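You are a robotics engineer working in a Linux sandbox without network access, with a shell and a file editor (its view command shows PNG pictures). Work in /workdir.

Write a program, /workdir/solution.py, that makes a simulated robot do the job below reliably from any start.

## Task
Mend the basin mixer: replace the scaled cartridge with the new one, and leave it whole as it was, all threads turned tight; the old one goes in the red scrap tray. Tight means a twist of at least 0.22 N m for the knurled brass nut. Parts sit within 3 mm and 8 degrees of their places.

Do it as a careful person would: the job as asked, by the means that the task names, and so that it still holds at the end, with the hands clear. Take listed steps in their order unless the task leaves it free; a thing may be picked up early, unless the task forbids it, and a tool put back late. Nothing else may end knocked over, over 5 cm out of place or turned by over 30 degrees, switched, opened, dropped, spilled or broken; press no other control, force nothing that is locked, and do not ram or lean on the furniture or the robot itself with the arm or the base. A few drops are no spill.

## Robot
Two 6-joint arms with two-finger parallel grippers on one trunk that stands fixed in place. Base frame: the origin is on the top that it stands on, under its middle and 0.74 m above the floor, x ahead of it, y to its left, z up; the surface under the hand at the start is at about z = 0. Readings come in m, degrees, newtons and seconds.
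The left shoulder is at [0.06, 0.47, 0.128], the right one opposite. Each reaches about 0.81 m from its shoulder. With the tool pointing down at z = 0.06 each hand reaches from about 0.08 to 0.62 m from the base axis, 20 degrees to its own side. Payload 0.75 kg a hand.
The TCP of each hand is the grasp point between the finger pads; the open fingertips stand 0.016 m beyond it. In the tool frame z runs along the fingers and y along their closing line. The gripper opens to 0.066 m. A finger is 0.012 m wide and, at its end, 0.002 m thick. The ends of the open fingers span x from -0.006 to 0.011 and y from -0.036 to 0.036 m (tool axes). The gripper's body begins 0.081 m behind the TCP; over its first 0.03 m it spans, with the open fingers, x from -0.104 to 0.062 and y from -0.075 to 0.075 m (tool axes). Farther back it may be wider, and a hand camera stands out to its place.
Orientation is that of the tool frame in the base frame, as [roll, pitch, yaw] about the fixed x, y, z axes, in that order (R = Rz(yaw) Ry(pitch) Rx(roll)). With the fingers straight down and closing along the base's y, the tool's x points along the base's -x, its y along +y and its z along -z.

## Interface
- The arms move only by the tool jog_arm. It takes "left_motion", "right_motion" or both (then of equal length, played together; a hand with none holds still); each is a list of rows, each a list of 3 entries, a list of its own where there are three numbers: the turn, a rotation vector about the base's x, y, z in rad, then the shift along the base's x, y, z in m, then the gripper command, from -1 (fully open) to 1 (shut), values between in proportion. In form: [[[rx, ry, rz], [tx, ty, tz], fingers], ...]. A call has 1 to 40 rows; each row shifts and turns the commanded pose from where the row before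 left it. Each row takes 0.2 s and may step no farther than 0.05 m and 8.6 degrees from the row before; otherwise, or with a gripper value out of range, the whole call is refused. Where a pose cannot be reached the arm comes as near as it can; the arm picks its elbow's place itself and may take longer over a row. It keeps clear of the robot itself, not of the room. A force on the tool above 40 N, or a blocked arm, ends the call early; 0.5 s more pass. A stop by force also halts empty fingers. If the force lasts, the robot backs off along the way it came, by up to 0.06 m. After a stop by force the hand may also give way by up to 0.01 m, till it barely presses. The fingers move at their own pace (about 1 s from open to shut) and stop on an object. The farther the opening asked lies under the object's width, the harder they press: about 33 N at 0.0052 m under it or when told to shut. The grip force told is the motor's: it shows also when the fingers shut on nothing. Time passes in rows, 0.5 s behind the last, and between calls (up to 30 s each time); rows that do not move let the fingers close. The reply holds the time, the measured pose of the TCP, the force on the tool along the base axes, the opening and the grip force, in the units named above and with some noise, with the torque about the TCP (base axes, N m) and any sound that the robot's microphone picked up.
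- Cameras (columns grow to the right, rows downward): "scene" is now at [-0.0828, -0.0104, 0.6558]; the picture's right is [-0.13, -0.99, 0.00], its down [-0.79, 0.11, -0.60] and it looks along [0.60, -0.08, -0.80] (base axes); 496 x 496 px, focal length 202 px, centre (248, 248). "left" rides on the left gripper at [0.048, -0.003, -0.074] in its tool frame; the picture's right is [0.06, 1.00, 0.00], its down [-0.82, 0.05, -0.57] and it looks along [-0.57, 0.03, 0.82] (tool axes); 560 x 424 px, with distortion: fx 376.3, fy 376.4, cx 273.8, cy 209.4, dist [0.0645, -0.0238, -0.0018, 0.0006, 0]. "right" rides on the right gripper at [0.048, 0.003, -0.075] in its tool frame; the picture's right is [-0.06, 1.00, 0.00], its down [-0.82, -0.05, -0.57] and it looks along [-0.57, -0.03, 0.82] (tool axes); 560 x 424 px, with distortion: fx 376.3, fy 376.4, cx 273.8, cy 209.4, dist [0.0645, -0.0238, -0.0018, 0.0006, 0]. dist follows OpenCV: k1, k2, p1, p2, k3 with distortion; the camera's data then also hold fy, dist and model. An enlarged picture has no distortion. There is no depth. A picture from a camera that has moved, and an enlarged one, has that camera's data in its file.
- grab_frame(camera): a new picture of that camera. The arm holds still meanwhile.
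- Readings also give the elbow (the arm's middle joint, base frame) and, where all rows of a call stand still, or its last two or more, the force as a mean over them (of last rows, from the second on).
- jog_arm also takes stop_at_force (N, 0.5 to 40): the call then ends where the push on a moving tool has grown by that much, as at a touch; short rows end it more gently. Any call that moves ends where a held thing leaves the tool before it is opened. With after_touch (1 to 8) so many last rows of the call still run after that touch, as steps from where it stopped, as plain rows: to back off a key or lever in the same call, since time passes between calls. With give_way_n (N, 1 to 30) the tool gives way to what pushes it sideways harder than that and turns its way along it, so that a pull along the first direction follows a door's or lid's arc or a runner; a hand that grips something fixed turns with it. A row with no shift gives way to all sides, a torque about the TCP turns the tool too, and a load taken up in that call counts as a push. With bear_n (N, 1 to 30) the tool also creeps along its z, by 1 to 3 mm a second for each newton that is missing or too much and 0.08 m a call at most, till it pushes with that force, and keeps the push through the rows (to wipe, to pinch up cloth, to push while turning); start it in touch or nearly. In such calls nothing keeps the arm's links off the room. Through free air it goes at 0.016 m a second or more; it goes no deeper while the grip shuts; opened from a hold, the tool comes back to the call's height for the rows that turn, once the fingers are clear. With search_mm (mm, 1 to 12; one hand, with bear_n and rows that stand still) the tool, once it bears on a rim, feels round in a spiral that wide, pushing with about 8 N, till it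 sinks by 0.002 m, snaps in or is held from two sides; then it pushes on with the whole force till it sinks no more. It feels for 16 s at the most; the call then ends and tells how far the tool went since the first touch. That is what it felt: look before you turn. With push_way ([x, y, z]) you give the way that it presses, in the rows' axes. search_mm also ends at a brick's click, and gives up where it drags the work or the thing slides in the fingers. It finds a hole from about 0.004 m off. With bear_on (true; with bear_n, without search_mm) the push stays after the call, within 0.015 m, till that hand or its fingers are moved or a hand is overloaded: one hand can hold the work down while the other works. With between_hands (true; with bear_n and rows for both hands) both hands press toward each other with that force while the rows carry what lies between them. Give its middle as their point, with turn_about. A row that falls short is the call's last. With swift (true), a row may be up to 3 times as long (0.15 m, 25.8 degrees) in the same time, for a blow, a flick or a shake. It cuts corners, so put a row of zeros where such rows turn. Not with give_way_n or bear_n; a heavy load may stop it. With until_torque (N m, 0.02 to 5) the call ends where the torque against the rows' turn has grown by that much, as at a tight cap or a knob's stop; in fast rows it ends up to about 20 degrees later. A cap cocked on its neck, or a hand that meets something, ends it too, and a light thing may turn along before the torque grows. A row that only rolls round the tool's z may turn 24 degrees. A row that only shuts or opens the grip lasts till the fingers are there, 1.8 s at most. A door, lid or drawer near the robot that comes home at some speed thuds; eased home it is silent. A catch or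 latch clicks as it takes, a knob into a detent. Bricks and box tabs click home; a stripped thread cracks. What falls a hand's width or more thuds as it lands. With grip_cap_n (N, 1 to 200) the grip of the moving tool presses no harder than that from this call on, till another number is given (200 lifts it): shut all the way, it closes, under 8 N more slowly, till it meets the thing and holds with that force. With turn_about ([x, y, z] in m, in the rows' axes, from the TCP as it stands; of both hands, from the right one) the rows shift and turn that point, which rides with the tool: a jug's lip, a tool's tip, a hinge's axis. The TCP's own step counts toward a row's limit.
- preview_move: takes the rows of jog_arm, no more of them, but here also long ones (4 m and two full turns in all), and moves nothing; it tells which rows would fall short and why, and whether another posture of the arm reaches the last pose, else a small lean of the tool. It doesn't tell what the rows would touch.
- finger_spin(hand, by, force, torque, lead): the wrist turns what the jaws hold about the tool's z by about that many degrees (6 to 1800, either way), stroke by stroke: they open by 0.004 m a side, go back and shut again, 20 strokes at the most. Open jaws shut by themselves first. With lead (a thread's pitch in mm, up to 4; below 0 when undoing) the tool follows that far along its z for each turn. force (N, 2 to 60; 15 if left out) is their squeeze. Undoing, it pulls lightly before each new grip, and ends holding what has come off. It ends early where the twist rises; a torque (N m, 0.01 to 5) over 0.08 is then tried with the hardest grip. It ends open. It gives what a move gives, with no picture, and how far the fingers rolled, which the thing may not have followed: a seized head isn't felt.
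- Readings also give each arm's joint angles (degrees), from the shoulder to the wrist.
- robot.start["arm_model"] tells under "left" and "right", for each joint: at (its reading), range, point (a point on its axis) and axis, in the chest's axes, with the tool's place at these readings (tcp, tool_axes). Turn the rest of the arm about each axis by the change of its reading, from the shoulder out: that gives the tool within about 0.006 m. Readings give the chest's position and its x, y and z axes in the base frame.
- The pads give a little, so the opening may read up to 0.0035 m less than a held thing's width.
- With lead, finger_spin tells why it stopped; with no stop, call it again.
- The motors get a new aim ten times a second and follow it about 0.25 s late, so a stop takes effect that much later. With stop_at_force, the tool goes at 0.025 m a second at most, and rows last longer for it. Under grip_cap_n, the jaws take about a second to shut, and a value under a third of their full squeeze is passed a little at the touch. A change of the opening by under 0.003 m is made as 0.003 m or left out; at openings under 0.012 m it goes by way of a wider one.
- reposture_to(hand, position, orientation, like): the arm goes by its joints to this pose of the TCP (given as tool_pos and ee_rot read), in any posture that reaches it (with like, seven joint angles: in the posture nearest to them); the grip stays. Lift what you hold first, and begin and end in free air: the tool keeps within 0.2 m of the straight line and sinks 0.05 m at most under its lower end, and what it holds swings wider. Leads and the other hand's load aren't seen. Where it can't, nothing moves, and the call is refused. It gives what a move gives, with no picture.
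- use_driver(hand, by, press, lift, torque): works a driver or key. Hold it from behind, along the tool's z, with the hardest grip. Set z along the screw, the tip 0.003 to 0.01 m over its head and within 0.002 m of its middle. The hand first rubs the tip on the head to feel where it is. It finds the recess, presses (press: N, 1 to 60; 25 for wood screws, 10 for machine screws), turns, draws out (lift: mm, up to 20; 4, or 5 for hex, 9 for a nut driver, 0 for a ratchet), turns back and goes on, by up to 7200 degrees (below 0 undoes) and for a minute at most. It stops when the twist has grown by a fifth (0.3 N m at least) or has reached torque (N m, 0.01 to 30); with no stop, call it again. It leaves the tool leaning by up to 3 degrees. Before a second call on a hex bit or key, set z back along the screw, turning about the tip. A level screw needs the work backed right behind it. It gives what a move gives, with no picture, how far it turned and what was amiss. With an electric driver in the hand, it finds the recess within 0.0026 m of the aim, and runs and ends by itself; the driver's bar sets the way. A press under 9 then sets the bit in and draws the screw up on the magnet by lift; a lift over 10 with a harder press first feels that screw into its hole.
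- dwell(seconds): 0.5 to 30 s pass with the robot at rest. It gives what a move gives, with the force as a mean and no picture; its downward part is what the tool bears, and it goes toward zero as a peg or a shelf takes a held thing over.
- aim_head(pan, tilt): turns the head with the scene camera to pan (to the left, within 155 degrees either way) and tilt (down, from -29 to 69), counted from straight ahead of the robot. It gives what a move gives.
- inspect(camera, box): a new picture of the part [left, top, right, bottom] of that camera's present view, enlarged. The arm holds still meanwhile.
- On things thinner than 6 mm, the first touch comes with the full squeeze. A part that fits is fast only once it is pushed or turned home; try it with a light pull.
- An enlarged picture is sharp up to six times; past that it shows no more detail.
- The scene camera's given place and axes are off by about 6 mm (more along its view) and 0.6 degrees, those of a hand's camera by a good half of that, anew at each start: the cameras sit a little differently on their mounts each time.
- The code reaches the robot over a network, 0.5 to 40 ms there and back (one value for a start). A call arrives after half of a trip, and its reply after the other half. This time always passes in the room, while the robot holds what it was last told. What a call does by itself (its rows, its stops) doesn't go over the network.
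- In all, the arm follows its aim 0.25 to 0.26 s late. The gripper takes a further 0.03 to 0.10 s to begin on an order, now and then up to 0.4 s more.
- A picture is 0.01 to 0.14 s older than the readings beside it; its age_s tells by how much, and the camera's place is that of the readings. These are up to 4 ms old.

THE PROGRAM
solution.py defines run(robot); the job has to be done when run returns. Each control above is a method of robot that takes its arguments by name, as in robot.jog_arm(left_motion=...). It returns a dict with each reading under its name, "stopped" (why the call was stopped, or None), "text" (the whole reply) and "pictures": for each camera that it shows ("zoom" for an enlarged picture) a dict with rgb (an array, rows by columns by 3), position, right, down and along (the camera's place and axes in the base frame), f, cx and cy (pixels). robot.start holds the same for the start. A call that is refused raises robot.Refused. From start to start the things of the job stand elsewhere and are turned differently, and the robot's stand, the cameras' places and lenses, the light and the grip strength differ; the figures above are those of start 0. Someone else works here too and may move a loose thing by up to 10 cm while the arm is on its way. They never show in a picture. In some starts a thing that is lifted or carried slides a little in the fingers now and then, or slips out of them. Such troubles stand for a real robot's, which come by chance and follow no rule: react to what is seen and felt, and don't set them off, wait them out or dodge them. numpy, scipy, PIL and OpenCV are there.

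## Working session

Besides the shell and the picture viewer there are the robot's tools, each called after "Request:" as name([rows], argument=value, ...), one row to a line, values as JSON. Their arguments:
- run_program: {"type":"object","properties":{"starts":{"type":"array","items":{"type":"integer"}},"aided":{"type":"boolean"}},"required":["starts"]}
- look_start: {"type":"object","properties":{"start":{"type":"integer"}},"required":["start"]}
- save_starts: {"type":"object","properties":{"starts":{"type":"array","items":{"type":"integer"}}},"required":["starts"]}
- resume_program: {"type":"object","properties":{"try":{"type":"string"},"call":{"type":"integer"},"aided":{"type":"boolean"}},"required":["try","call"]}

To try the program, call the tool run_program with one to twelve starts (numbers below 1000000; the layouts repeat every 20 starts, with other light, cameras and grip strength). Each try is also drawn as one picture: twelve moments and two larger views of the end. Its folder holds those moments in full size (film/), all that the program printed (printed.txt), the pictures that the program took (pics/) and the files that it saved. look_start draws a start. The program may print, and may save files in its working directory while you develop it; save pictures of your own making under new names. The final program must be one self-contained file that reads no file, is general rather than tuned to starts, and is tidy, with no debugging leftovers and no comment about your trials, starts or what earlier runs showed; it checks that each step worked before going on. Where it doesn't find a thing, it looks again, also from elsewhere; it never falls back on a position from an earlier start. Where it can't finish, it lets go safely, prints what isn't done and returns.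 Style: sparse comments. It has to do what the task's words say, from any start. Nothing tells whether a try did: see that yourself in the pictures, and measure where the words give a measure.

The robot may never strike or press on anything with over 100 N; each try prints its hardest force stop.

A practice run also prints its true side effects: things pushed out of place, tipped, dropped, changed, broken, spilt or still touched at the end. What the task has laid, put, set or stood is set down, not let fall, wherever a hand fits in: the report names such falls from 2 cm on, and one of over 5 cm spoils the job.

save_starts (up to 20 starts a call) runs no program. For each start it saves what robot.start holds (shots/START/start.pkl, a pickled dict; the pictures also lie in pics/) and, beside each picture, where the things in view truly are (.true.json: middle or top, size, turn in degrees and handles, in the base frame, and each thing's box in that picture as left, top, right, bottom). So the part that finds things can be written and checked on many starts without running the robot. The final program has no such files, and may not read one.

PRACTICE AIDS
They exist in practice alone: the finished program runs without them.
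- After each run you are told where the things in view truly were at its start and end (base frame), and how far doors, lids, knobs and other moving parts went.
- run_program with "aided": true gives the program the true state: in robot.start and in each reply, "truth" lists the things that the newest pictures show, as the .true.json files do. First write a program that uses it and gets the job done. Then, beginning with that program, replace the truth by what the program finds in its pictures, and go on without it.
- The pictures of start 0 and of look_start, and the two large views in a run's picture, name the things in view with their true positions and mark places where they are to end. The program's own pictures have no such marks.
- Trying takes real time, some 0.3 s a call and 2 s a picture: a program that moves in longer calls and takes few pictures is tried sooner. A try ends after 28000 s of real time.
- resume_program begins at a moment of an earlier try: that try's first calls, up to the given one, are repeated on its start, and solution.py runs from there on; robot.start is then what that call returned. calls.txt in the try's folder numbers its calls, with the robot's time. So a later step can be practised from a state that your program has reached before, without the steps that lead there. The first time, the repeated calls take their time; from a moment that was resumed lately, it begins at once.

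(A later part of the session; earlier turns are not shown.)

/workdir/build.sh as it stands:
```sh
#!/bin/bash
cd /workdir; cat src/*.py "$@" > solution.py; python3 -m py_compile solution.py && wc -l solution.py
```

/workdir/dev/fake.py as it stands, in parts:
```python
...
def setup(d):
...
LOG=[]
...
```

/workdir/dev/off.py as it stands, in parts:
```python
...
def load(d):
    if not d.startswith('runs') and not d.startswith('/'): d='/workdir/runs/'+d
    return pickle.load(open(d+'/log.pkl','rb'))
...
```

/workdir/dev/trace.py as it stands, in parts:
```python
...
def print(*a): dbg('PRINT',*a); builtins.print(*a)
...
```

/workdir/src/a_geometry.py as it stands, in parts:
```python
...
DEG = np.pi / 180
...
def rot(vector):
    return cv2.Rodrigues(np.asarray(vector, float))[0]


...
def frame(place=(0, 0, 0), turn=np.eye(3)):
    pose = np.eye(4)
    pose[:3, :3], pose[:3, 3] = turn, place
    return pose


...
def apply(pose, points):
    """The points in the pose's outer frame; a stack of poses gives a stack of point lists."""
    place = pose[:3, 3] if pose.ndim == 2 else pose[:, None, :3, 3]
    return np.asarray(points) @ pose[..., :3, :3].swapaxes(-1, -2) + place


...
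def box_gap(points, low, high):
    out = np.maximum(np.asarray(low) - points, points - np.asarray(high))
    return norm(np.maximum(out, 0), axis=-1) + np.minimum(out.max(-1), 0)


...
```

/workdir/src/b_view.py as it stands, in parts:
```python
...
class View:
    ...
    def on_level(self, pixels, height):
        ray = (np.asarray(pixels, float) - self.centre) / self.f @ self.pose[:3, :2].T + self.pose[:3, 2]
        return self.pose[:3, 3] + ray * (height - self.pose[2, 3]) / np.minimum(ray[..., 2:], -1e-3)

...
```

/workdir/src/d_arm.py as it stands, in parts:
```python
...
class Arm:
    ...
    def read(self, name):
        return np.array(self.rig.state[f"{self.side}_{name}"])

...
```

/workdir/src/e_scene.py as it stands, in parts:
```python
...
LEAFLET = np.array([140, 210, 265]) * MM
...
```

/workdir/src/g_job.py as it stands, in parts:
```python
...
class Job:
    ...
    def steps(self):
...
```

```bash
cd /workdir && cat src/g_job.py; cat dev/harness.py dev/trace.py
```

```text
# ---------------------------------------------------------------- job

NEAR_STATIONS = [(0, 0.12, 0.27, 8), (-45, 0.06, 0.23, 0), (-100, 0.06, 0.23, 0), (-140, 0.06, 0.23, 0),
                 (0, 0.06, 0.23, 0), (45, 0.06, 0.225, 0), (90, 0.06, 0.225, 0), (30, 0.06, 0.28, -5)]
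FAR_STATIONS = [(0, 0.34, 0.41, 26), (0, 0.2, 0.34, 18), (-25, 0.2, 0.31, 22), (0, 0.12, 0.28, 15),
                (25, 0.2, 0.31, 22), (15, 0.27, 0.35, 25)]
TIGHT = 0.28


class Job:
    def __init__(self, robot):
        self.rig = Rig(robot)
        self.scene = Scene(self.rig)
        self.hands = [Hand(self.scene, side) for side in ("left", "right")]
        self.hand = self.fitter = self.hands[0]
        self.lever, self.cover, self.nut, self.old, self.new = self.scene.parts
        self.nut.wound = THREAD
        self.secured, self.sighting = set(), None

    def steps(self):
        yield "find the mixer", self.prepare
        for part in (self.lever, self.cover, self.nut):
            yield f"take off the {part.name}", partial(self.repeat, self.lay_aside, self.is_off, part)
        yield "put the old cartridge in the tray", partial(self.repeat, self.scrap, self.is_scrapped, self.old)
        for part in (self.new, self.nut, self.cover, self.lever):
            yield f"fit the {part.name}", partial(self.repeat, self.fit, self.is_fitted, part)
        yield "check the tray and clear the hands", self.finish

    def prepare(self):
        for hand in self.hands:
            hand.follow(hand.path([hand.pose, shifted(hand.pose, Z * 0.02), hand.home]))
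        self.scene.survey()
        for part in (self.lever, self.cover, self.nut, self.old):
            part.pose = self.scene.seat(part)
        self.hands.sort(key=lambda hand: -norm(hand.shoulder - self.scene.mixer[:3, 3]))
        self.fitter = self.hands[1]
        for hand, stations in zip(self.hands, (FAR_STATIONS, NEAR_STATIONS)):
            if not self.use(hand).calibrate(stations):
                raise Failed("a hand's camera did not make out the mixer")
        self.find(self.new)

    def finish(self):
        self.find(self.old)
        self.repeat(self.scrap, self.is_scrapped, self.old)
        self.hand.park()

    def use(self, hand):
        if hand is not self.hand:
            self.hand.park()
        self.hand = hand
        return hand

    def is_off(self, part):
        return not self.scene.on_mixer(part.pose)

    def is_scrapped(self, part):
        return self.scene.in_tray(part.middle, 0.012) and part.middle[2] < 0.032 and part in self.secured

    def is_engaged(self, part):
        miss = inv(self.scene.seat(part)) @ part.pose
        return (norm(miss[:2, 3]) < 2.5 * MM and miss[2, 3] < part.catch - 2 * MM and lean_of(miss) < 9 * DEG
                and (part.round or abs(heading(miss[:, 0])) < 4 * DEG))

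    def is_fitted(self, part):
        return (self.is_engaged(part) and part.pose[2, 3] < part.seat + 1.7 * MM and lean_of(part.pose) < 4 * DEG
                and (part in self.secured or part not in (self.nut, self.lever)))

    def repeat(self, step, is_done, part):
        """Work at a step until its result is seen, finding the part anew after each mishap."""
        lost = False
        for _ in range(14):
            try:
                if lost:
                    self.unload()
                    self.find(part)
                    lost = False
                if is_done(part):
                    return
                step(part)
            except Retry as trouble:
                print(f"The {part.name}: {trouble}; trying again.")
                lost = True
        raise Failed(f"too many mishaps with the {part.name}")

    def unload(self):
        """Empty the hand, standing its load on the nearest free spot if that can be done."""
        hand, part = self.hand, self.hand.load
        with suppress(Retry):
            if part and hand.lift():
                held = hand.pose @ hand.hold
                spots = sorted(self.scene.free_spots(part), key=lambda spot: norm(spot - held[:3, 3]))
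                for spot in (spot for spot in spots if norm(flat(spot - held[:3, 3])) > 0.08):
                    goal = part.resting(held[:3, :3], spot)
                    above = shifted(goal, Z * 0.022) @ inv(hand.hold)
                    if hand.reaches(above) and hand.spare(above[None], hand.width).min() > 0.01:
                        hand.travel(above)
                        hand.set_down(goal)
                        hand.release()
                        break
        hand.let_go()

    def find(self, part):
        """Look for a part with the head camera, then from close by with a hand's."""
        scene, top = self.scene, apply(self.scene.mixer, Z * 0.14)
        doubted = part.pose is not None and part.pose is self.sighting
        last, part.pose = top if part.pose is None else part.middle, None
        self.hand.park()
        places = sorted(scene.suspects() + [top], key=lambda place: norm(place - last))
        fits = self.sightings(part, places, self.rig.look, [4])
        if doubted or not fits or fits[0][0].evidence < PROOF or scene.on_mixer(fits[0][0].pose):
            places = [place for _, place in fits] + places[len(fits):] + scene.hidden_places()
            fits = self.sightings(part, places, self.peer, [4, 15])
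        if fits[0][0].evidence < HINT:
            raise Failed(f"the {part.name} was not found")
        self.sighting = part.pose = fits[0][0].pose

    def sightings(self, part, places, look, tilts):
        """The part's fit at one place after another until one is sure, with the places, the best first."""
        fits = []
        for place in places:
            view, fit = look(place + Z * 0.02, 0.16), Fit()
            for tilt in tilts:
                fit = best_fit([fit, self.scene.search(view, part, place, tilt * DEG)])
                if fit.quality > SURE and fit.evidence > PROOF:
                    return [(fit, place)] + fits
            fits.append((fit, place))
        return sorted(fits, key=lambda pair: -pair[0].evidence)

    def peer(self, point, span):
        """Look at a point from above with the nearer hand's camera."""
        hand = self.use(min(self.hands, key=lambda hand: norm(hand.shoulder - point)))
        yaw = heading(point - hand.shoulder)
        with suppress(Retry):
            hand.travel(frame(flat(point) + rot(Z * yaw) @ (-0.08, 0, 0.24), hand_turn(yaw)))
        return hand.look(point, span)

    def lay_aside(self, part):
        mixer, shoulder = self.scene.mixer[:3, 3], flat(self.fitter.shoulder)
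        anchor = mixer + unit(shoulder - mixer) * 0.13
        spots = [spot for spot in self.scene.free_spots(part) if norm(spot - shoulder) > 0.22]
        spots.sort(key=lambda spot: norm(spot - anchor))
        self.move(part, ([part.resting(self.scene.mixer[:3, :3], spot)] for spot in spots), [self.fitter])

    def scrap(self, part):
        """Stand the part in the tray; one that has fallen into it gets a single try at that."""
        if self.scene.in_tray(part.middle):
            self.secured.add(part)
        for point in ring(self.scene.mixer[:3, 3], 0.17, 6)[0][::-1]:
            if self.scene.tray is None and point[0] > 0.12:
                self.scene.tray = find_tray(self.peer(point, 0.6))
        if self.scene.tray is None:
            raise Failed("the tray was not found")
        goals = [frame(apply(self.scene.tray, (x, 0, TRAY_FLOOR))) for x in (0, -0.02, 0.02)]
        self.move(part, [goals[:1], goals], self.hands)
        self.secured.add(part)

    def fit(self, part):
        if not self.is_engaged(part) or part is self.cover or part in self.secured:
            self.move(part, [[self.scene.seat(part)]], [self.fitter])
        elif part is self.nut:
            turn = part.pose[:3, :3].T @ hand_turn(heading(part.middle - self.fitter.shoulder))
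            self.use(self.fitter).reach_for(part, frame(Z * part.pinch, turn) @ frame(-PAD * Z))
            if self.fitter.tighten(part) > TIGHT:
                self.secured.add(part)
        else:
            self.use(self.fitter).press(part)
            self.secured.add(part)

    def best_plan(self, part, start, goals, hands):
        return min(((*hand.plan(part, start, goals), hand) for hand in hands), key=lambda plan: plan[0])

    def move(self, part, choices, hands):
        """Take the part to the first choice of goals that can be reached, or else a stage nearer."""
        inverted = lean_of(part.pose) > INVERTED
        for goals in choices:
            _, grasp, goal, hand = self.best_plan(part, part.pose, goals, hands)
            if grasp is not None and not (inverted and goals[0][2, 3] > 0):
                break
        else:
            _, grasp, goal, hand = self.stopover(part, goals, hands)
        self.take(self.use(hand), part, grasp)
        goal = goal @ frame(turn=rot(Z * heading((grasp @ hand.hold)[:, 0]) * part.round))
        if self.scene.on_mixer(goal):
            hand.travel(shifted(goal, Z * (hand.clear_height() + 9 * MM - part.seat)) @ inv(hand.hold))
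            hand.insert(goal)
            if part in (self.new, self.lever) and hand.push_home(PAD, 10):
                self.secured.add(part)
        else:
            if self.scene.in_tray(goal[:3, 3]):
                hand.travel(shifted(goal, Z * 0.05) @ inv(hand.hold))
                if not hand.sees_tray(goal[:3, 3]):
                    hand.park()
                    self.scene.tray = find_tray(self.scene.overview())
                    raise Retry("the tray has moved")
            hand.travel(shifted(goal, Z * 0.022) @ inv(hand.hold))
            hand.set_down(goal)
            if inverted and lean_of(goal) < INVERTED:
                hand.tip_over()
        hand.release()
        if inverted:
            self.find(part)
        else:
            hand.examine(part)

    def take(self, hand, part, grasp):
        hand.reach_for(part, grasp)
        hand.close_on(part)
        self.secured.discard(part)
        self.rig.snapped = False
        if part is self.nut and self.is_engaged(part):
            hand.unscrew(part)
        elif not hand.lift():
            raise Retry("it is stuck")

    def stopover(self, part, goals, hands):
        """A plan that stands the part where it can be taken on to a goal, or at least rights it."""
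        spots = sorted(self.scene.free_spots(part),
                       key=lambda spot: norm(spot - flat(part.middle)) + norm(spot - flat(goals[0][:3, 3])))
        fallen, plans = lean_of(part.pose) > 20 * DEG, []
        for rank, spot in enumerate(spots[:80]):
            onward = min(self.best_plan(part, part.resting(self.scene.mixer[:3, :3], spot), goals, hands)[0], 100)
            if onward < 100 or fallen:
                cost, *plan = self.best_plan(part, part.pose, part.righted(part.pose, spot), self.hands)
                plans.append((cost + onward + 0.1 * rank, *plan))
            if sum(plan[0] < 100 for plan in plans) == 10:
                break
        if fallen and all(plan[0] >= UNFEASIBLE for plan in plans):
            for spot, yaw in product(spots[:24:2], SPINS[::4]):
                stop = part.resting(rot(Z * yaw) @ part.pose[:3, :3], spot)
                cost, *plan = self.best_plan(part, part.pose, [stop], self.hands)
                plans.append((cost + self.best_plan(part, stop, part.righted(stop, spot), self.hands)[0], *plan))
        if all(plan[0] >= UNFEASIBLE for plan in plans):
            raise Retry("it is out of reach")
        return min(plans, key=lambda plan: plan[0])


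def run(robot):
    job = Job(robot)
    steps = list(job.steps())
    try:
        while steps:
            steps[0][1]()
            del steps[0]
    except (Failed, Retry, robot.Refused) as trouble:
        print(f"Stopped: {trouble}. Not done: {'; '.join(name for name, _ in steps)}.")
        for tidy in (job.unload, job.hand.park):
            with suppress(Retry, robot.Refused):
                tidy()
    else:
        print("The mixer is mended.")


# ================= DEV HARNESS
import pickle, builtins, time, traceback, os
np.set_printoptions(precision=4, suppress=True, linewidth=200)
def dbg(*a):
    with open('out.txt','a') as f: builtins.print(f'[{Logged.n}]',*a,file=f)
class Logged:
    n=0; log=[]; cur=None
    def __init__(s,robot):
        s._r=robot; s.start=robot.start; s.Refused=robot.Refused; Logged.cur=s
        Logged.log.append((0,'start',{},s.pack(robot.start)))
    def pack(s,r):
        q=dict(r); q['pictures']={c:dict(p,rgb=cv2.imencode('.png',p['rgb'])[1]) for c,p in r.get('pictures',{}).items()}
        return q
    def __getattr__(s,name):
        def f(**kw):
            r=getattr(s._r,name)(**kw); Logged.n+=1
            Logged.log.append((Logged.n,name,kw,s.pack(r)))
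            if r.get('stopped') and 'as much as was asked' not in r['stopped']: dbg('STOP',r['stopped'][:140])
            if 'heard' in r: dbg('HEARD',r['heard'])
            return r
        return f
_zoom=Rig.zoom
def zoom(s,camera,pose,*a,**k):
    v=_zoom(s,camera,pose,*a,**k); Logged.log[-1][3]['pose']=pose.copy(); Logged.log[-1][3]['grey']=v.grey; v.n=Logged.n
    return v
Rig.zoom=zoom
def logged(fn):
    def run(robot):
        t=time.process_time(); w=time.time()
        try: fn(Logged(robot))
        except Exception: dbg(traceback.format_exc()); builtins.print('EXC',traceback.format_exc()[-300:])
        dbg('cpu',round(time.process_time()-t,1),'wall',round(time.time()-w))
        pickle.dump(Logged.log,open('log.pkl','wb'))
    return run
import functools
def _st(h):
    p=h.pose; s=f'F={h.force} Tz={h.twist} w={h.width*1e3:.1f} pad={(apply(p,PAD)*1e3).round(1)} tilt={180-lean_of(p)/DEG:.1f}'
    if h.load: s+=f' load={_ps(p@h.hold)}'
    return s
def _ps(p):
    return 'None' if p is None else f'{(p[:3,3]*1e3).round(1)} lean {lean_of(p)/DEG:.1f} yaw {heading(p[:,0])/DEG:.1f}'
_NAMES={'lever':'mixer lever','cover':'chrome cover','nut':'knurled brass nut','old cartridge':'scaled cartridge','new cartridge':'new cartridge'}
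def _truth(scene,part):
    for n,name,kw,r in Logged.log[::-1][:1]:
        for t in r.get('truth',[]):
            if t['name']==_NAMES[part.name] and 'centre' in t:
                m=[u for u in Logged.log[0][3]['truth'] if u['name']=='chrome cover'][0]['centre']
                c=apply(scene.mixer,np.array(t['centre'])-flat(m))
                return f"TRUE c={(c*1e3).round(1)} foot={t['foot_top_z'][0]} tilt={t['tilt']} yaw={t['yaw']}"
    return ''
def _wrap(cls,name,show=None,before=None):
    fn=getattr(cls,name)
    @functools.wraps(fn)
    def g(s,*a,**k):
        t=time.process_time()
        if before: dbg('>',name,before(s,*a,**k))
        try: r=fn(s,*a,**k)
        except (Retry,Failed) as e: dbg('!',name,type(e).__name__,e); raise
        t=time.process_time()-t
        if show: dbg(name,show(s,r,*a,**k),f'cpu {t:.1f}' if t>1 else '')
        return r
    setattr(cls,name,g)
_track=track
def track(view,part,pose,*a,**k):
    r=_track(view,part,pose,*a,**k); track.q=r[1]; Logged.log[view.n][3].setdefault('tracks',[]).append((part.name,pose,tuple(r[:2]),a[:2],a[3:],r[2])); Logged.log[view.n][3]['clear']=np.packbits(view.clear); sc=a[2].__self__; Logged.log[view.n][3]['world']=({q.name:q.pose for q in sc.parts},sc.mixer,sc.tray,sc.shoulders)
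    return r
_wrap(Hand,'steer',lambda s,r,local,miss,step=0*X: f'    . miss={(miss*1e3).round(1)} step={norm(step)*1e3:.1f} at={(apply(s.pose,local)*1e3).round(1)} F={s.force} w={s.width*1e3:.1f}')
_wrap(Hand,'roll',lambda s,r,angle,*a,**k: f'    . {angle/DEG:.1f} q6={s.joints(s.reading)[5]/DEG:.1f} '+_st(s))
for _n in('travel','settle','relax','close_on','lift','let_go','back_off','tip_over'): _wrap(Hand,_n,lambda s,r,*a,**k: _st(s))
_wrap(Hand,'advance',lambda s,r,*a,**k: f'left={r*1e3:.1f} limit={a[4]} '+_st(s))
_wrap(Hand,'examine',lambda s,r,part: f'q={track.q:.2f} {_ps(part.pose)} {_truth(s.scene,part)}')
_wrap(Hand,'feel',lambda s,r: f'q={track.q:.2f} hold={(s.hold[:3,3]*1e3).round(1)} {_ps(s.pose@s.hold)} {_truth(s.scene,s.load)}')
_wrap(Hand,'calibrate',lambda s,r,*a: f'{s.side} {r} {(s.errors[:10]/DEG).round(2)} {(s.errors[10:]*1e3).round(1)}')
_wrap(Hand,'fit_errors',lambda s,r,S,T,n: f'    . {len(S)} {len(T)} {r}')
_wrap(Hand,'reach_for',None,lambda s,part,g: f'{s.side} {part.name} at {_ps(part.pose)} pitch {180-lean_of(g)/DEG:.0f} q={(s.joints(part.pose@g)/DEG).round()}')
_wrap(Hand,'tighten',lambda s,r,*a: f'{r:.2f}')
for _n in('set_down','insert'): _wrap(Hand,_n,None,lambda s,g,*a:_ps(g))
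_wrap(Hand,'press',None,lambda s,p:p.name)
_wrap(Scene,'survey',lambda s,r: f'mixer {_ps(s.mixer)} tray {_ps(s.tray)} leaflet {_ps(s.leaflet)}')
_wrap(Job,'find',lambda s,r,part: f'{part.name} {_ps(part.pose)} {_truth(s.scene,part)}')
_wrap(Job,'stopover',lambda s,r,*a: f'{r[0]:.1f} {_ps(r[2])}')
_wrap(Job,'repeat',None,lambda s,step,d,part: f'=========== {step.__name__} {part.name}')
_wrap(Scene,'search',lambda s,r,v,part,place,tilt: f'{(place*1e3).round()} q={r[1]:.2f} E={r[2]:.2f} {_ps(r[0])} {_truth(s,part)}')
_wrap(Hand,'push_home',lambda s,r,*a: f'{r}'); _wrap(Hand,'sees_tray',lambda s,r,*a: f'{r}')
_ft=find_tray
def find_tray(v):
    r=_ft(v); dbg('tray',_ps(r)); return r
def print(*a): dbg('PRINT',*a); builtins.print(*a)
run=logged(run)
```

```bash
cd /workdir && cat dev/fake.py; cat dev/ed.py; python3 -c "
import numpy as np
np.set_printoptions(precision=3,suppress=True,linewidth=200)
print(np.load('dev/layouts.npy'))"; cat dev/stat.py
```

```text
# kinematic stand-in for planner tests
exec(open('/workdir/dev/off.py').read())
class KRobot:
    class Refused(Exception): pass
    def __init__(s,L):
        s.L=L; s.start=Fake(L).start; s.state=dict(s.start); s.calls=0; s.rows=0; s.job=None; s.worst=1; s.turn=0
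    def jog_arm(s,**kw):
        s.calls+=1; st=dict(s.state,stopped=None)
        for h in s.job.hands:
            rows=kw.get(h.side+'_motion')
            if not rows: continue
            if not hasattr(h,'cmd'): h.cmd=h.order.copy()
            for t,d,g in rows:
                assert norm(d)<=.05 and norm(t)<=24*DEG,(t,d); s.rows+=1
                h.cmd=frame(h.cmd[:3,3]+d,rot(t)@h.cmd[:3,:3])
                if g==1 and s.part.name=='nut' and s.job.scene.on_mixer(s.job.new.pose): s.turn-=t[2]
            p=h.chain(h.joints(h.cmd)+DROOP)[0]
            st[h.side+'_tool_pos']=p[:3,3]; st[h.side+'_ee_rot']=Rotation.from_matrix(p[:3,:3]).as_euler('xyz')/DEG
            w=(1-g)/2*FULL_WIDTH
            if g==1: w=h.held_width if h.load else np.ptp(s.part.span(inv(s.part.pose)@p))
            st[h.side+'_gripper_width']=w; st[h.side+'_wrist_force']=[0,0,0]; st[h.side+'_wrist_torque']=[0,0,np.clip((s.turn/DEG-1090)*.03,0,.55)*(g==1)]
        s.state=st; return st
def setup(d):
    global JOB
    L=load(d); r=KRobot(L); JOB=job=r.job=Job(r); sc=job.scene; V=list(views(L,'scene')); T={}
    for e in L:
        for t in e[3].get('truth',[]): T[t['name']]=np.r_[t.get('centre',t.get('top'))[:2],0]
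    def survey():
        sc.mixer=find_mixer(V[1],T['chrome cover']); V[0].pose=job.rig.head=V[1].pose; sc.first_view=V[0]; sc.leaflet=find_leaflet(V[0]); sc.tray=find_tray(V[0])
    sc.survey=survey
    def find(part,*a):
        if part.pose is None: part.pose=frame(T['new cartridge'])
    job.find=find
    return r,job
def _ex(s,part):
    if s.scene.on_mixer(part.pose): part.pose=s.scene.seat(part)
    else: part.pose=part.resting(part.pose[:3,:3],flat(part.middle)+Z*TRAY_FLOOR*s.scene.in_tray(part.middle))
Hand.sees_tray=lambda *a:True; Hand.examine=_ex; Hand.feel=lambda s:None
class _V: pose=np.eye(4)
Hand.look=lambda s,*a:(setattr(s,'looks',getattr(s,'looks',0)+1),_V())[1]; Hand.fit_errors=lambda *a:0
_sm=sight_mixer; sight_mixer=lambda v:isinstance(v,_V) or _sm(v); sight_fingers=lambda *a:False
_ft=find_tray
find_tray=lambda v: JOB.scene.tray if isinstance(v,_V) else _ft(v)
LOG=[]
_rf=Hand.reach_for
def rf(s,part,g):
    s.rig.robot.part=part; LOG.append(f'{s.side[0].upper()}:{part.name[:3]}({part.middle[0]:.2f},{part.middle[1]:.2f})t{180-lean_of(part.pose@g)/DEG:.0f}r{s.joints(part.pose@g)[5]/DEG:.0f}'); _rf(s,part,g)
Hand.reach_for=rf
_ro=Hand.follow
def ro(s,P):
    if s.scene.mixer is None: return _ro(s,P)
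    t=time.time(); M=s.spare(np.array(P),s.width); m=M.min(); k,j=np.unravel_index(M.argmin(),M.shape)
    if m<.003 or time.time()-t>2: LOG.append(f'[room {m*1e3:.0f} {k}/{len(P)} pt{j}/{M.shape[1]} load={bool(s.load)} {P[k][:3,3].round(3)} {time.time()-t:.1f}s]')
    return _ro(s,P)
Hand.follow=ro
if __name__=='__main__' and sys.argv[0].endswith('fake.py'):
    D=sorted(glob.glob('runs/01[78]_*'))
    for i in map(int,sys.argv[1:]):
        r,job=setup(D[i]); LOG.clear(); t=time.time()
        try:
            for name,step in job.steps(): step()
        except (Failed,Retry) as e: LOG.append(f'FAILED {name} {e}')
        print(i,[h.looks for h in job.hands],r.calls,r.rows,f'{time.time()-t:.0f}s',' '.join(LOG))
def sub(f,a,b):
    f='/workdir/src/'+f+'.py' if '/' not in f else f
    s=open(f).read(); assert s.count(a)==1,(f,a,s.count(a)); open(f,'w').write(s.replace(a,b))
def between(f,a,z,b):
    f='/workdir/src/'+f+'.py' if '/' not in f else f
    s=open(f).read(); i=s.index(a); j=s.index(z,i) if z else len(s); open(f,'w').write(s[:i]+b+s[j:])
[[[   0.305    0.1    -90.   ]
  [   0.222    0.197   33.   ]
  [     nan      nan      nan]
  [   0.592    0.207  -75.   ]]

 [[   0.255    0.1    -90.   ]
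  [   0.224   -0.046 -108.   ]
  [   0.317   -0.141    6.   ]
  [   0.595    0.071  -72.   ]]

 [[   0.305    0.05   -90.   ]
  [   0.141   -0.145  -60.   ]
  [   0.37    -0.125  111.   ]
  [   0.605   -0.032  -79.   ]]

 [[   0.305    0.1    -90.   ]
  [   0.166   -0.062   51.   ]
  [   0.354   -0.111 -179.   ]
  [   0.627    0.04  -108.   ]]

 [[   0.205    0.1    -90.   ]
  [   0.321   -0.054  108.   ]
  [   0.296   -0.192  -87.   ]
  [   0.527    0.071 -108.   ]]

 [[   0.305    0.1    -90.   ]
  [   0.238   -0.097 -151.   ]
  [   0.429   -0.086   -7.   ]
  [   0.629    0.199  -89.   ]]

 [[   0.255    0.05   -90.   ]
  [   0.242   -0.127  173.   ]
  [   0.127   -0.015   94.   ]
  [   0.516   -0.078 -109.   ]]

 [[   0.305    0.1    -90.   ]
  [   0.169   -0.193   16.   ]
  [   0.393   -0.067   84.   ]
  [   0.668    0.108  -93.   ]]

 [[   0.155    0.15   -90.   ]
  [   0.133    0.015  -48.   ]
  [     nan      nan      nan]
  [   0.472    0.07   -84.   ]]

 [[   0.255    0.1    -90.   ]
  [   0.148    0.006 -120.   ]
  [   0.292   -0.121  -65.   ]
  [   0.528   -0.01   -89.   ]]

 [[   0.255    0.15   -90.   ]
  [   0.324    0.224 -108.   ]
  [     nan      nan      nan]
  [     nan      nan      nan]]

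 [[   0.305    0.15   -90.   ]
  [   0.21    -0.139  -61.   ]
  [   0.474   -0.111  -64.   ]
  [   0.63     0.25   -76.   ]]

 [[   0.255    0.05   -90.   ]
  [   0.159   -0.109 -164.   ]
  [   0.347   -0.141  -68.   ]
  [   0.617   -0.06   -76.   ]]

 [[   0.305    0.1    -90.   ]
  [   0.198    0.016   28.   ]
  [   0.446   -0.044   67.   ]
  [   0.654    0.121  -91.   ]]

 [[   0.305    0.     -90.   ]
  [   0.417   -0.12    13.   ]
  [   0.277   -0.188 -106.   ]
  [   0.609   -0.002  -87.   ]]

 [[   0.305    0.05   -90.   ]
  [   0.384   -0.25    -8.   ]
  [   0.246   -0.107  159.   ]
  [   0.601    0.08  -106.   ]]

 [[   0.255    0.05   -90.   ]
  [   0.214   -0.142  -88.   ]
  [   0.341   -0.215  -80.   ]
  [   0.573   -0.075  -81.   ]]

 [[   0.305    0.1    -90.   ]
  [   0.206   -0.017  164.   ]
  [   0.456   -0.106  126.   ]
  [   0.533    0.222 -102.   ]]

 [[   0.305    0.1    -90.   ]
  [   0.468    0.125   82.   ]
  [   0.25    -0.142  101.   ]
  [     nan      nan      nan]]

 [[   0.305    0.1    -90.   ]
  [   0.2      0.04  -119.   ]
  [   0.321   -0.082  169.   ]
  [   0.628    0.027  -88.   ]]]
# stat.py RUNPREFIX : per-run force and accuracy statistics
import sys,glob,re,pickle,numpy as np
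for d in sorted(glob.glob(f'/workdir/runs/{sys.argv[1]}*')):
    try: L=open(d+'/out.txt').read().split('\n')
    except OSError: continue
    ph=None; F={}; Q=[]; tq=[]; calls={}; n0=0; pr=[]; ins={}
    for l in L:
        m=re.match(r'\[(\d+)\]',l)
        if not m: continue
        n=int(m[1])
        if '=====' in l: w=l.split('= ')[1].split(); ph=w[0][0]+'.'+w[1][:3]; F.setdefault(ph,[])
        m=re.search(r'F=\[\s*(\S+)\s+(\S+)\s+(\S+)\s*\]',l)
        if m and ph: F[ph].append(float(m[3]))
        m=re.search(r'(examine|feel) q=(\S+)',l)
        if m: Q.append((float(m[2]),n,m[1][0]))
        m=re.search(r'\] tighten (\S+)',l)
        if m: tq.append(m[1])
        if 'PRINT' in l and 'mended' not in l: pr.append(f'{n}:'+l.split('PRINT ')[1].replace('The ','').replace('; trying again.','')[:60])
        if '> press' in l: pr.append(f'{n}:press')
    g=lambda k,f: f'{f(F[k]):.0f}' if F.get(k) else '-'
    print(d.split('start')[-1],'calls',n,'pull',g('l.lev',min),g('l.nut',min),g('s.old',min),'push',g('f.new',max),g('f.nut',max),g('f.cov',max),g('f.lev',max),'T',*tq,'minq',*[f'{q}{k}@{n}' for q,n,k in sorted(Q)[:2]],'|',*[p for p in pr if 'tray has' not in p or len(sys.argv)<3][:7])
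```

```bash
cd /workdir && cat dev/off.py | head -30; cat > dev/fake4.py <<'E'
exec(open('/workdir/dev/fake.py').read())
D=sorted(glob.glob('runs/01[78]_*'))
rng=np.random.default_rng(int(sys.argv[1]))
for k in range(int(sys.argv[2])):
    while True:
        m=np.array([rng.choice([.155,.205,.255,.305,.355],p=[.15,.15,.25,.35,.1]),rng.choice([-.05,0,.05,.1,.15,.2],p=[.08,.17,.2,.25,.2,.1]),0])
        c=np.array([rng.uniform(.12,.49),rng.uniform(-.27,.27),0]); t=np.array([rng.uniform(.12,.49),rng.uniform(-.25,.25),0])
        lf=frame(m+(rng.uniform(.17,.31),rng.uniform(-.13,.13),0),rot(Z*rng.uniform(-19,19)*DEG))
        tr=frame(t,rot(Z*rng.uniform(0,6.3)))
        spout=m+Y*.08
        lc=apply(lf,X*.07)
        if .1<norm(c-m)<.33 and .14<norm(t-m)<.33 and norm(t-c)>.13 and norm(c-spout)>.07 and norm(t-spout)>.14 and min(box_gap(apply(inv(lf),c),-LEAFLET*(0,1,1),LEAFLET),box_gap(apply(inv(lf),t),-LEAFLET*(0,1,1),LEAFLET)-.05)>.05: break
    r,job=setup(D[1]); sc=job.scene; s0=sc.survey
    def survey():
        s0(); sc.mixer=frame(m); sc.tray=tr; sc.leaflet=lf; v=sc.first_view
        g=v.on_level(v.grid,0); v.rgb=np.ones_like(v.rgb)*(box_gap(g,(0,-.55,-1),(.65,.55,1))<0)[...,None]
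    sc.survey=survey
    def find(part,*a):
        if part.pose is None: part.pose=frame(c)
    job.find=find
    LOG.clear(); t0=time.time(); ok='ok'
    try:
        for name,step in job.steps(): step()
    except (Failed,Retry) as e: ok=f'FAILED {name} {e}'
    print(k,ok,'m',m[:2],'c',c[:2].round(2),'t',t[:2].round(2),'l',lf[:2,3].round(2),[getattr(h,'looks',0) for h in job.hands],r.calls,f'{time.time()-t0:.0f}s',' '.join(l for l in LOG if ok!='ok' or l.startswith('[room -')),flush=True)
E
./build.sh dev/harness.py dev/trace.py >/dev/null
(OMP_NUM_THREADS=1 timeout 560 python3 -u dev/fake4.py 1 30 > /tmp/f1.txt 2>&1 &) ; OMP_NUM_THREADS=1 timeout 560 python3 -u dev/fake4.py 2 30 > /tmp/f2.txt 2>&1; sleep 3; cat /tmp/f1.txt /tmp/f2.txt | uniq | cut -c1-330
```

```text
# offline helpers: exec src, load logs
import glob,pickle,sys,numpy as np,cv2,time
np.set_printoptions(precision=4,suppress=True,linewidth=200)
for _f in sorted(glob.glob('/workdir/src/*.py')): exec(compile(open(_f).read(),_f,'exec'))
def load(d):
    if not d.startswith('runs') and not d.startswith('/'): d='/workdir/runs/'+d
    return pickle.load(open(d+'/log.pkl','rb'))
def unpack(p): return dict(p,rgb=cv2.imdecode(p['rgb'],1)) if p['rgb'].ndim<3 else p
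class Fake:
    def __init__(s,L):
        s.start=dict(L[0][3]); s.start['pictures']={c:unpack(p) for c,p in s.start['pictures'].items()}
def views(L,cam):
    st=L[0][3]
    for n,name,kw,r in L:
        if 'left_tool_pos' in r: st=r
        if name=='inspect' and kw['camera']==cam:
            v=View(unpack(r['pictures']['zoom']),r['pose'],r['grey']); v.n=n; v.state=st; v.reply=r
            yield v
def truth(r,name):
    for t in r.get('truth',[]):
        if t['name']==name and 'centre' in t: return t
def img(v,k=1):
    im=np.clip(v.rgb*115,0,255).astype(np.uint8)[...,::-1].copy()
    return cv2.resize(im,None,fx=k,fy=k,interpolation=cv2.INTER_CUBIC) if k!=1 else im
def dots(im,px,c=(0,255,0),k=1,r=1):
    for p in np.reshape(px,(-1,2)):
        if np.isfinite(p).all() and abs(p).max()<5000: cv2.circle(im,tuple(np.round(((p+.5)*k-.5)*16).astype(int)),int(r*16),c,-1,cv2.LINE_AA,4)
    return im
def label(im,s): cv2.putText(im,str(s),(3,14),0,.5,(0,255,255),1,cv2.LINE_AA); return im
def montage(ims,cols,w,out='/tmp/m.png'):
0 ok m [0.305 0.05 ] c [0.44 0.07] t [ 0.42 -0.08] l [ 0.55 -0.03] [6, 8] 381 7s 
1 ok m [0.255 0.2  ] c [0.35 0.1 ] t [ 0.31 -0.1 ] l [0.48 0.31] [5, 8] 366 7s 
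2 ok m [0.305 0.05 ] c [0.2  0.22] t [ 0.13 -0.1 ] l [ 0.61 -0.01] [6, 8] 360 7s 
3 ok m [0.155 0.05 ] c [0.25 0.2 ] t [ 0.27 -0.21] l [0.45 0.08] [5, 6] 353 6s 
4 ok m [0.255 0.   ] c [0.35 0.06] t [0.13 0.15] l [0.54 0.11] [6, 8] 375 6s 
5 ok m [ 0.205 -0.05 ] c [0.14 0.25] t [0.36 0.22] l [0.42 0.02] [6, 8] 400 12s 
6 ok m [0.205 0.2  ] c [ 0.31 -0.11] t [ 0.18 -0.01] l [0.43 0.23] [5, 8] 405 12s 
7 ok m [0.255 0.1  ] c [ 0.2  -0.08] t [ 0.32 -0.04] l [0.44 0.22] [5, 8] 351 6s 
8 ok m [0.255 0.2  ] c [0.42 0.26] t [ 0.19 -0.01] l [0.48 0.23] [5, 8] 373 8s 
9 ok m [0.255 0.1  ] c [0.26 0.26] t [ 0.27 -0.1 ] l [0.54 0.09] [5, 8] 366 6s 
10 ok m [0.355 0.   ] c [ 0.35 -0.25] t [ 0.15 -0.15] l [0.66 0.06] [6, 8] 372 5s 
11 ok m [0.205 0.05 ] c [0.29 0.16] t [0.36 0.03] l [ 0.5  -0.03] [6, 8] 373 6s 
12 ok m [0.255 0.15 ] c [0.2  0.03] t [0.41 0.21] l [0.55 0.06] [5, 8] 390 8s 
13 ok m [0.255 0.15 ] c [ 0.17 -0.04] t [ 0.32 -0.03] l [0.51 0.15] [5, 8] 390 7s 
14 ok m [0.355 0.05 ] c [ 0.3  -0.17] t [ 0.42 -0.08] l [ 0.62 -0.02] [6, 8] 433 23s 
15 ok m [0.305 0.05 ] c [ 0.12 -0.16] t [ 0.4  -0.17] l [ 0.5  -0.01] [6, 8] 407 14s 
16 ok m [0.355 0.   ] c [0.24 0.12] t [ 0.13 -0.23] l [0.53 0.1 ] [6, 8] 374 6s 
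17 ok m [0.305 0.05 ] c [0.29 0.23] t [ 0.15 -0.17] l [0.61 0.16] [6, 8] 371 7s 
18 ok m [0.305 0.   ] c [0.19 0.08] t [ 0.22 -0.15] l [ 0.53 -0.13] [6, 8] 371 5s 
19 ok m [0.205 0.1  ] c [0.32 0.09] t [ 0.16 -0.19] l [0.51 0.18] [5, 8] 385 16s 
20 ok m [0.155 0.1  ] c [0.21 0.25] t [ 0.19 -0.09] l [0.46 0.11] [5, 7] 358 7s 
21 ok m [0.355 0.15 ] c [0.49 0.24] t [ 0.37 -0.1 ] l [0.61 0.11] [6, 8] 404 15s 
22 ok m [0.255 0.15 ] c [0.29 0.05] t [ 0.16 -0.11] l [0.56 0.19] [5, 8] 390 7s 
23 ok m [0.305 0.05 ] c [ 0.48 -0.06] t [0.45 0.08] l [0.6  0.01] [6, 8] 407 16s 
24 ok m [0.305 0.2  ] c [ 0.43 -0.03] t [0.43 0.12] l [0.55 0.12] [5, 8] 376 9s 
25 ok m [0.305 0.1  ] c [0.34 0.27] t [ 0.36 -0.06] l [ 0.52 -0.02] [6, 8] 360 8s 
26 ok m [0.305 0.15 ] c [0.19 0.26] t [ 0.32 -0.16] l [0.49 0.04] [5, 8] 385 17s 
27 ok m [0.205 0.05 ] c [0.21 0.26] t [ 0.24 -0.19] l [ 0.5  -0.04] [6, 8] 375 6s 
28 ok m [0.355 0.1  ] c [ 0.42 -0.01] t [ 0.43 -0.2 ] l [0.58 0.17] [6, 8] 401 20s 
0 ok m [0.205 0.15 ] c [0.37 0.19] t [ 0.36 -0.05] l [0.45 0.17] [5, 8] 376 6s 
1 ok m [0.355 0.05 ] c [ 0.24 -0.24] t [ 0.26 -0.07] l [ 0.6  -0.08] [6, 8] 407 12s 
2 ok m [0.305 0.   ] c [ 0.18 -0.06] t [0.33 0.23] l [0.57 0.06] [6, 8] 379 5s 
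3 ok m [0.355 0.05 ] c [ 0.38 -0.14] t [0.15 0.12] l [0.53 0.1 ] [6, 8] 404 13s 
4 ok m [0.255 0.   ] c [ 0.39 -0.17] t [ 0.23 -0.22] l [ 0.53 -0.04] [6, 8] 372 6s 
5 ok m [0.305 0.05 ] c [ 0.26 -0.14] t [ 0.14 -0.01] l [0.59 0.12] [6, 8] 390 15s 
6 ok m [0.305 0.1  ] c [ 0.12 -0.16] t [0.12 0.2 ] l [0.51 0.01] [6, 8] 405 13s 
7 ok m [ 0.305 -0.05 ] c [0.14 0.08] t [ 0.45 -0.03] l [ 0.56 -0.11] [6, 8] 374 6s 
8 ok m [0.155 0.1  ] c [ 0.13 -0.22] t [ 0.27 -0.19] l [0.39 0.19] [5, 7] 406 13s 
9 ok m [0.305 0.2  ] c [ 0.16 -0.03] t [ 0.37 -0.11] l [0.6  0.23] [5, 8] 403 16s 
10 ok m [0.305 0.15 ] c [0.41 0.25] t [ 0.34 -0.09] l [0.51 0.23] [5, 8] 399 16s 
11 ok m [0.305 0.05 ] c [0.17 0.24] t [ 0.31 -0.22] l [0.61 0.1 ] [6, 8] 363 7s 
12 ok m [0.355 0.1  ] c [ 0.4  -0.22] t [0.14 0.14] l [0.62 0.22] [6, 8] 381 14s 
13 ok m [0.355 0.   ] c [ 0.21 -0.05] t [ 0.16 -0.18] l [0.6  0.13] [6, 8] 379 6s 
14 ok m [0.305 0.05 ] c [ 0.13 -0.22] t [ 0.44 -0.2 ] l [0.56 0.03] [6, 8] 407 14s 
15 ok m [0.305 0.   ] c [0.18 0.11] t [ 0.32 -0.21] l [0.57 0.12] [6, 8] 365 6s 
16 ok m [0.305 0.05 ] c [0.42 0.04] t [ 0.15 -0.07] l [0.61 0.09] [6, 8] 379 8s 
17 ok m [0.305 0.   ] c [0.29 0.17] t [0.16 0.02] l [ 0.49 -0.06] [6, 8] 397 12s 
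18 ok m [0.255 0.05 ] c [0.42 0.02] t [0.44 0.23] l [0.55 0.12] [6, 8] 377 6s 
19 ok m [0.355 0.   ] c [ 0.33 -0.15] t [ 0.47 -0.19] l [0.65 0.04] [6, 8] 372 5s 
20 ok m [0.255 0.15 ] c [ 0.25 -0.05] t [0.42 0.07] l [0.56 0.24] [5, 8] 390 8s 
21 ok m [0.205 0.   ] c [0.24 0.2 ] t [ 0.38 -0.25] l [0.39 0.12] [6, 8] 402 15s 
22 ok m [0.355 0.   ] c [0.3 0.2] t [ 0.34 -0.24] l [ 0.57 -0.06] [6, 8] 403 12s 
23 ok m [0.205 0.05 ] c [0.28 0.17] t [ 0.15 -0.21] l [0.41 0.15] [6, 8] 375 7s 
24 ok m [0.305 0.1  ] c [0.41 0.1 ] t [ 0.37 -0.08] l [0.51 0.17] [6, 8] 377 8s 
25 ok m [0.255 0.05 ] c [ 0.42 -0.01] t [ 0.25 -0.12] l [0.55 0.13] [6, 8] 379 7s 
26 ok m [0.305 0.1  ] c [ 0.39 -0.04] t [0.16 0.11] l [0.6  0.03] [6, 8] 375 7s 
27 ok m [0.205 0.1  ] c [ 0.42 -0.02] t [ 0.13 -0.07] l [0.51 0.03] [5, 8] 357 8s 
28 ok m [0.305 0.05 ] c [ 0.18 -0.17] t [0.48 0.04] l [ 0.61 -0.01] [6, 8] 407 14s 
29 ok m [0.305 0.15 ] c [0.2  0.02] t [0.44 0.1 ] l [0.53 0.04] [5, 8] 371 8s 
```

```bash
cd /workdir && tail -1 /tmp/f1.txt; ./build.sh; awk 'length>120{print FILENAME": "FNR": "length}' src/*.py; python3 -m pyflakes solution.py 2>&1 | head; python3 -m pycodestyle --max-line-length=120 solution.py 2>&1| head; python3 - <<'E'
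import ast,re,collections
s=open('/workdir/solution.py').read(); t=ast.parse(s)
words=collections.Counter(re.findall(r'[A-Za-z_]\w*',s))
names=set()
for n in ast.walk(t):
    if isinstance(n,(ast.FunctionDef,ast.ClassDef)): names.add(n.name)
    if isinstance(n,ast.Name) and isinstance(n.ctx,ast.Store): names.add(n.id)
    if isinstance(n,ast.Attribute) and isinstance(n.ctx,ast.Store): names.add(n.attr)
    if isinstance(n,ast.arg): names.add(n.arg)
    if isinstance(n,ast.alias): names.add(n.asname or n.name)
print('once:',[n for n in names if words[n]<2])
loads={n.attr for n in ast.walk(t) if isinstance(n,ast.Attribute) and isinstance(n.ctx,ast.Load)}
print('attr never loaded:',{n.attr for n in ast.walk(t) if isinstance(n,ast.Attribute) and isinstance(n.ctx,ast.Store)}-loads)
for f in ast.walk(t):
    if isinstance(f,ast.FunctionDef):
        st={n.id for n in ast.walk(f) if isinstance(n,ast.Name) and isinstance(n.ctx,ast.Store)}|{a.arg for a in f.args.args}
        ld={n.id for n in ast.walk(f) if isinstance(n,ast.Name) and isinstance(n.ctx,ast.Load)}
        u=st-ld-{'_','self'}
        if u: print(f.name,u)
E
```

```text
29 ok m [0.305 0.1  ] c [ 0.41 -0.15] t [ 0.16 -0.09] l [0.58 0.17] [6, 8] 405 16s 
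1698 solution.py
src/e_scene.py: 171: 121
src/f_hand.py: 15: 125
python3.13: No module named pyflakes
python3.13: No module named pycodestyle
once: ['run']
attr never loaded: set()
righted {'pose'}
```

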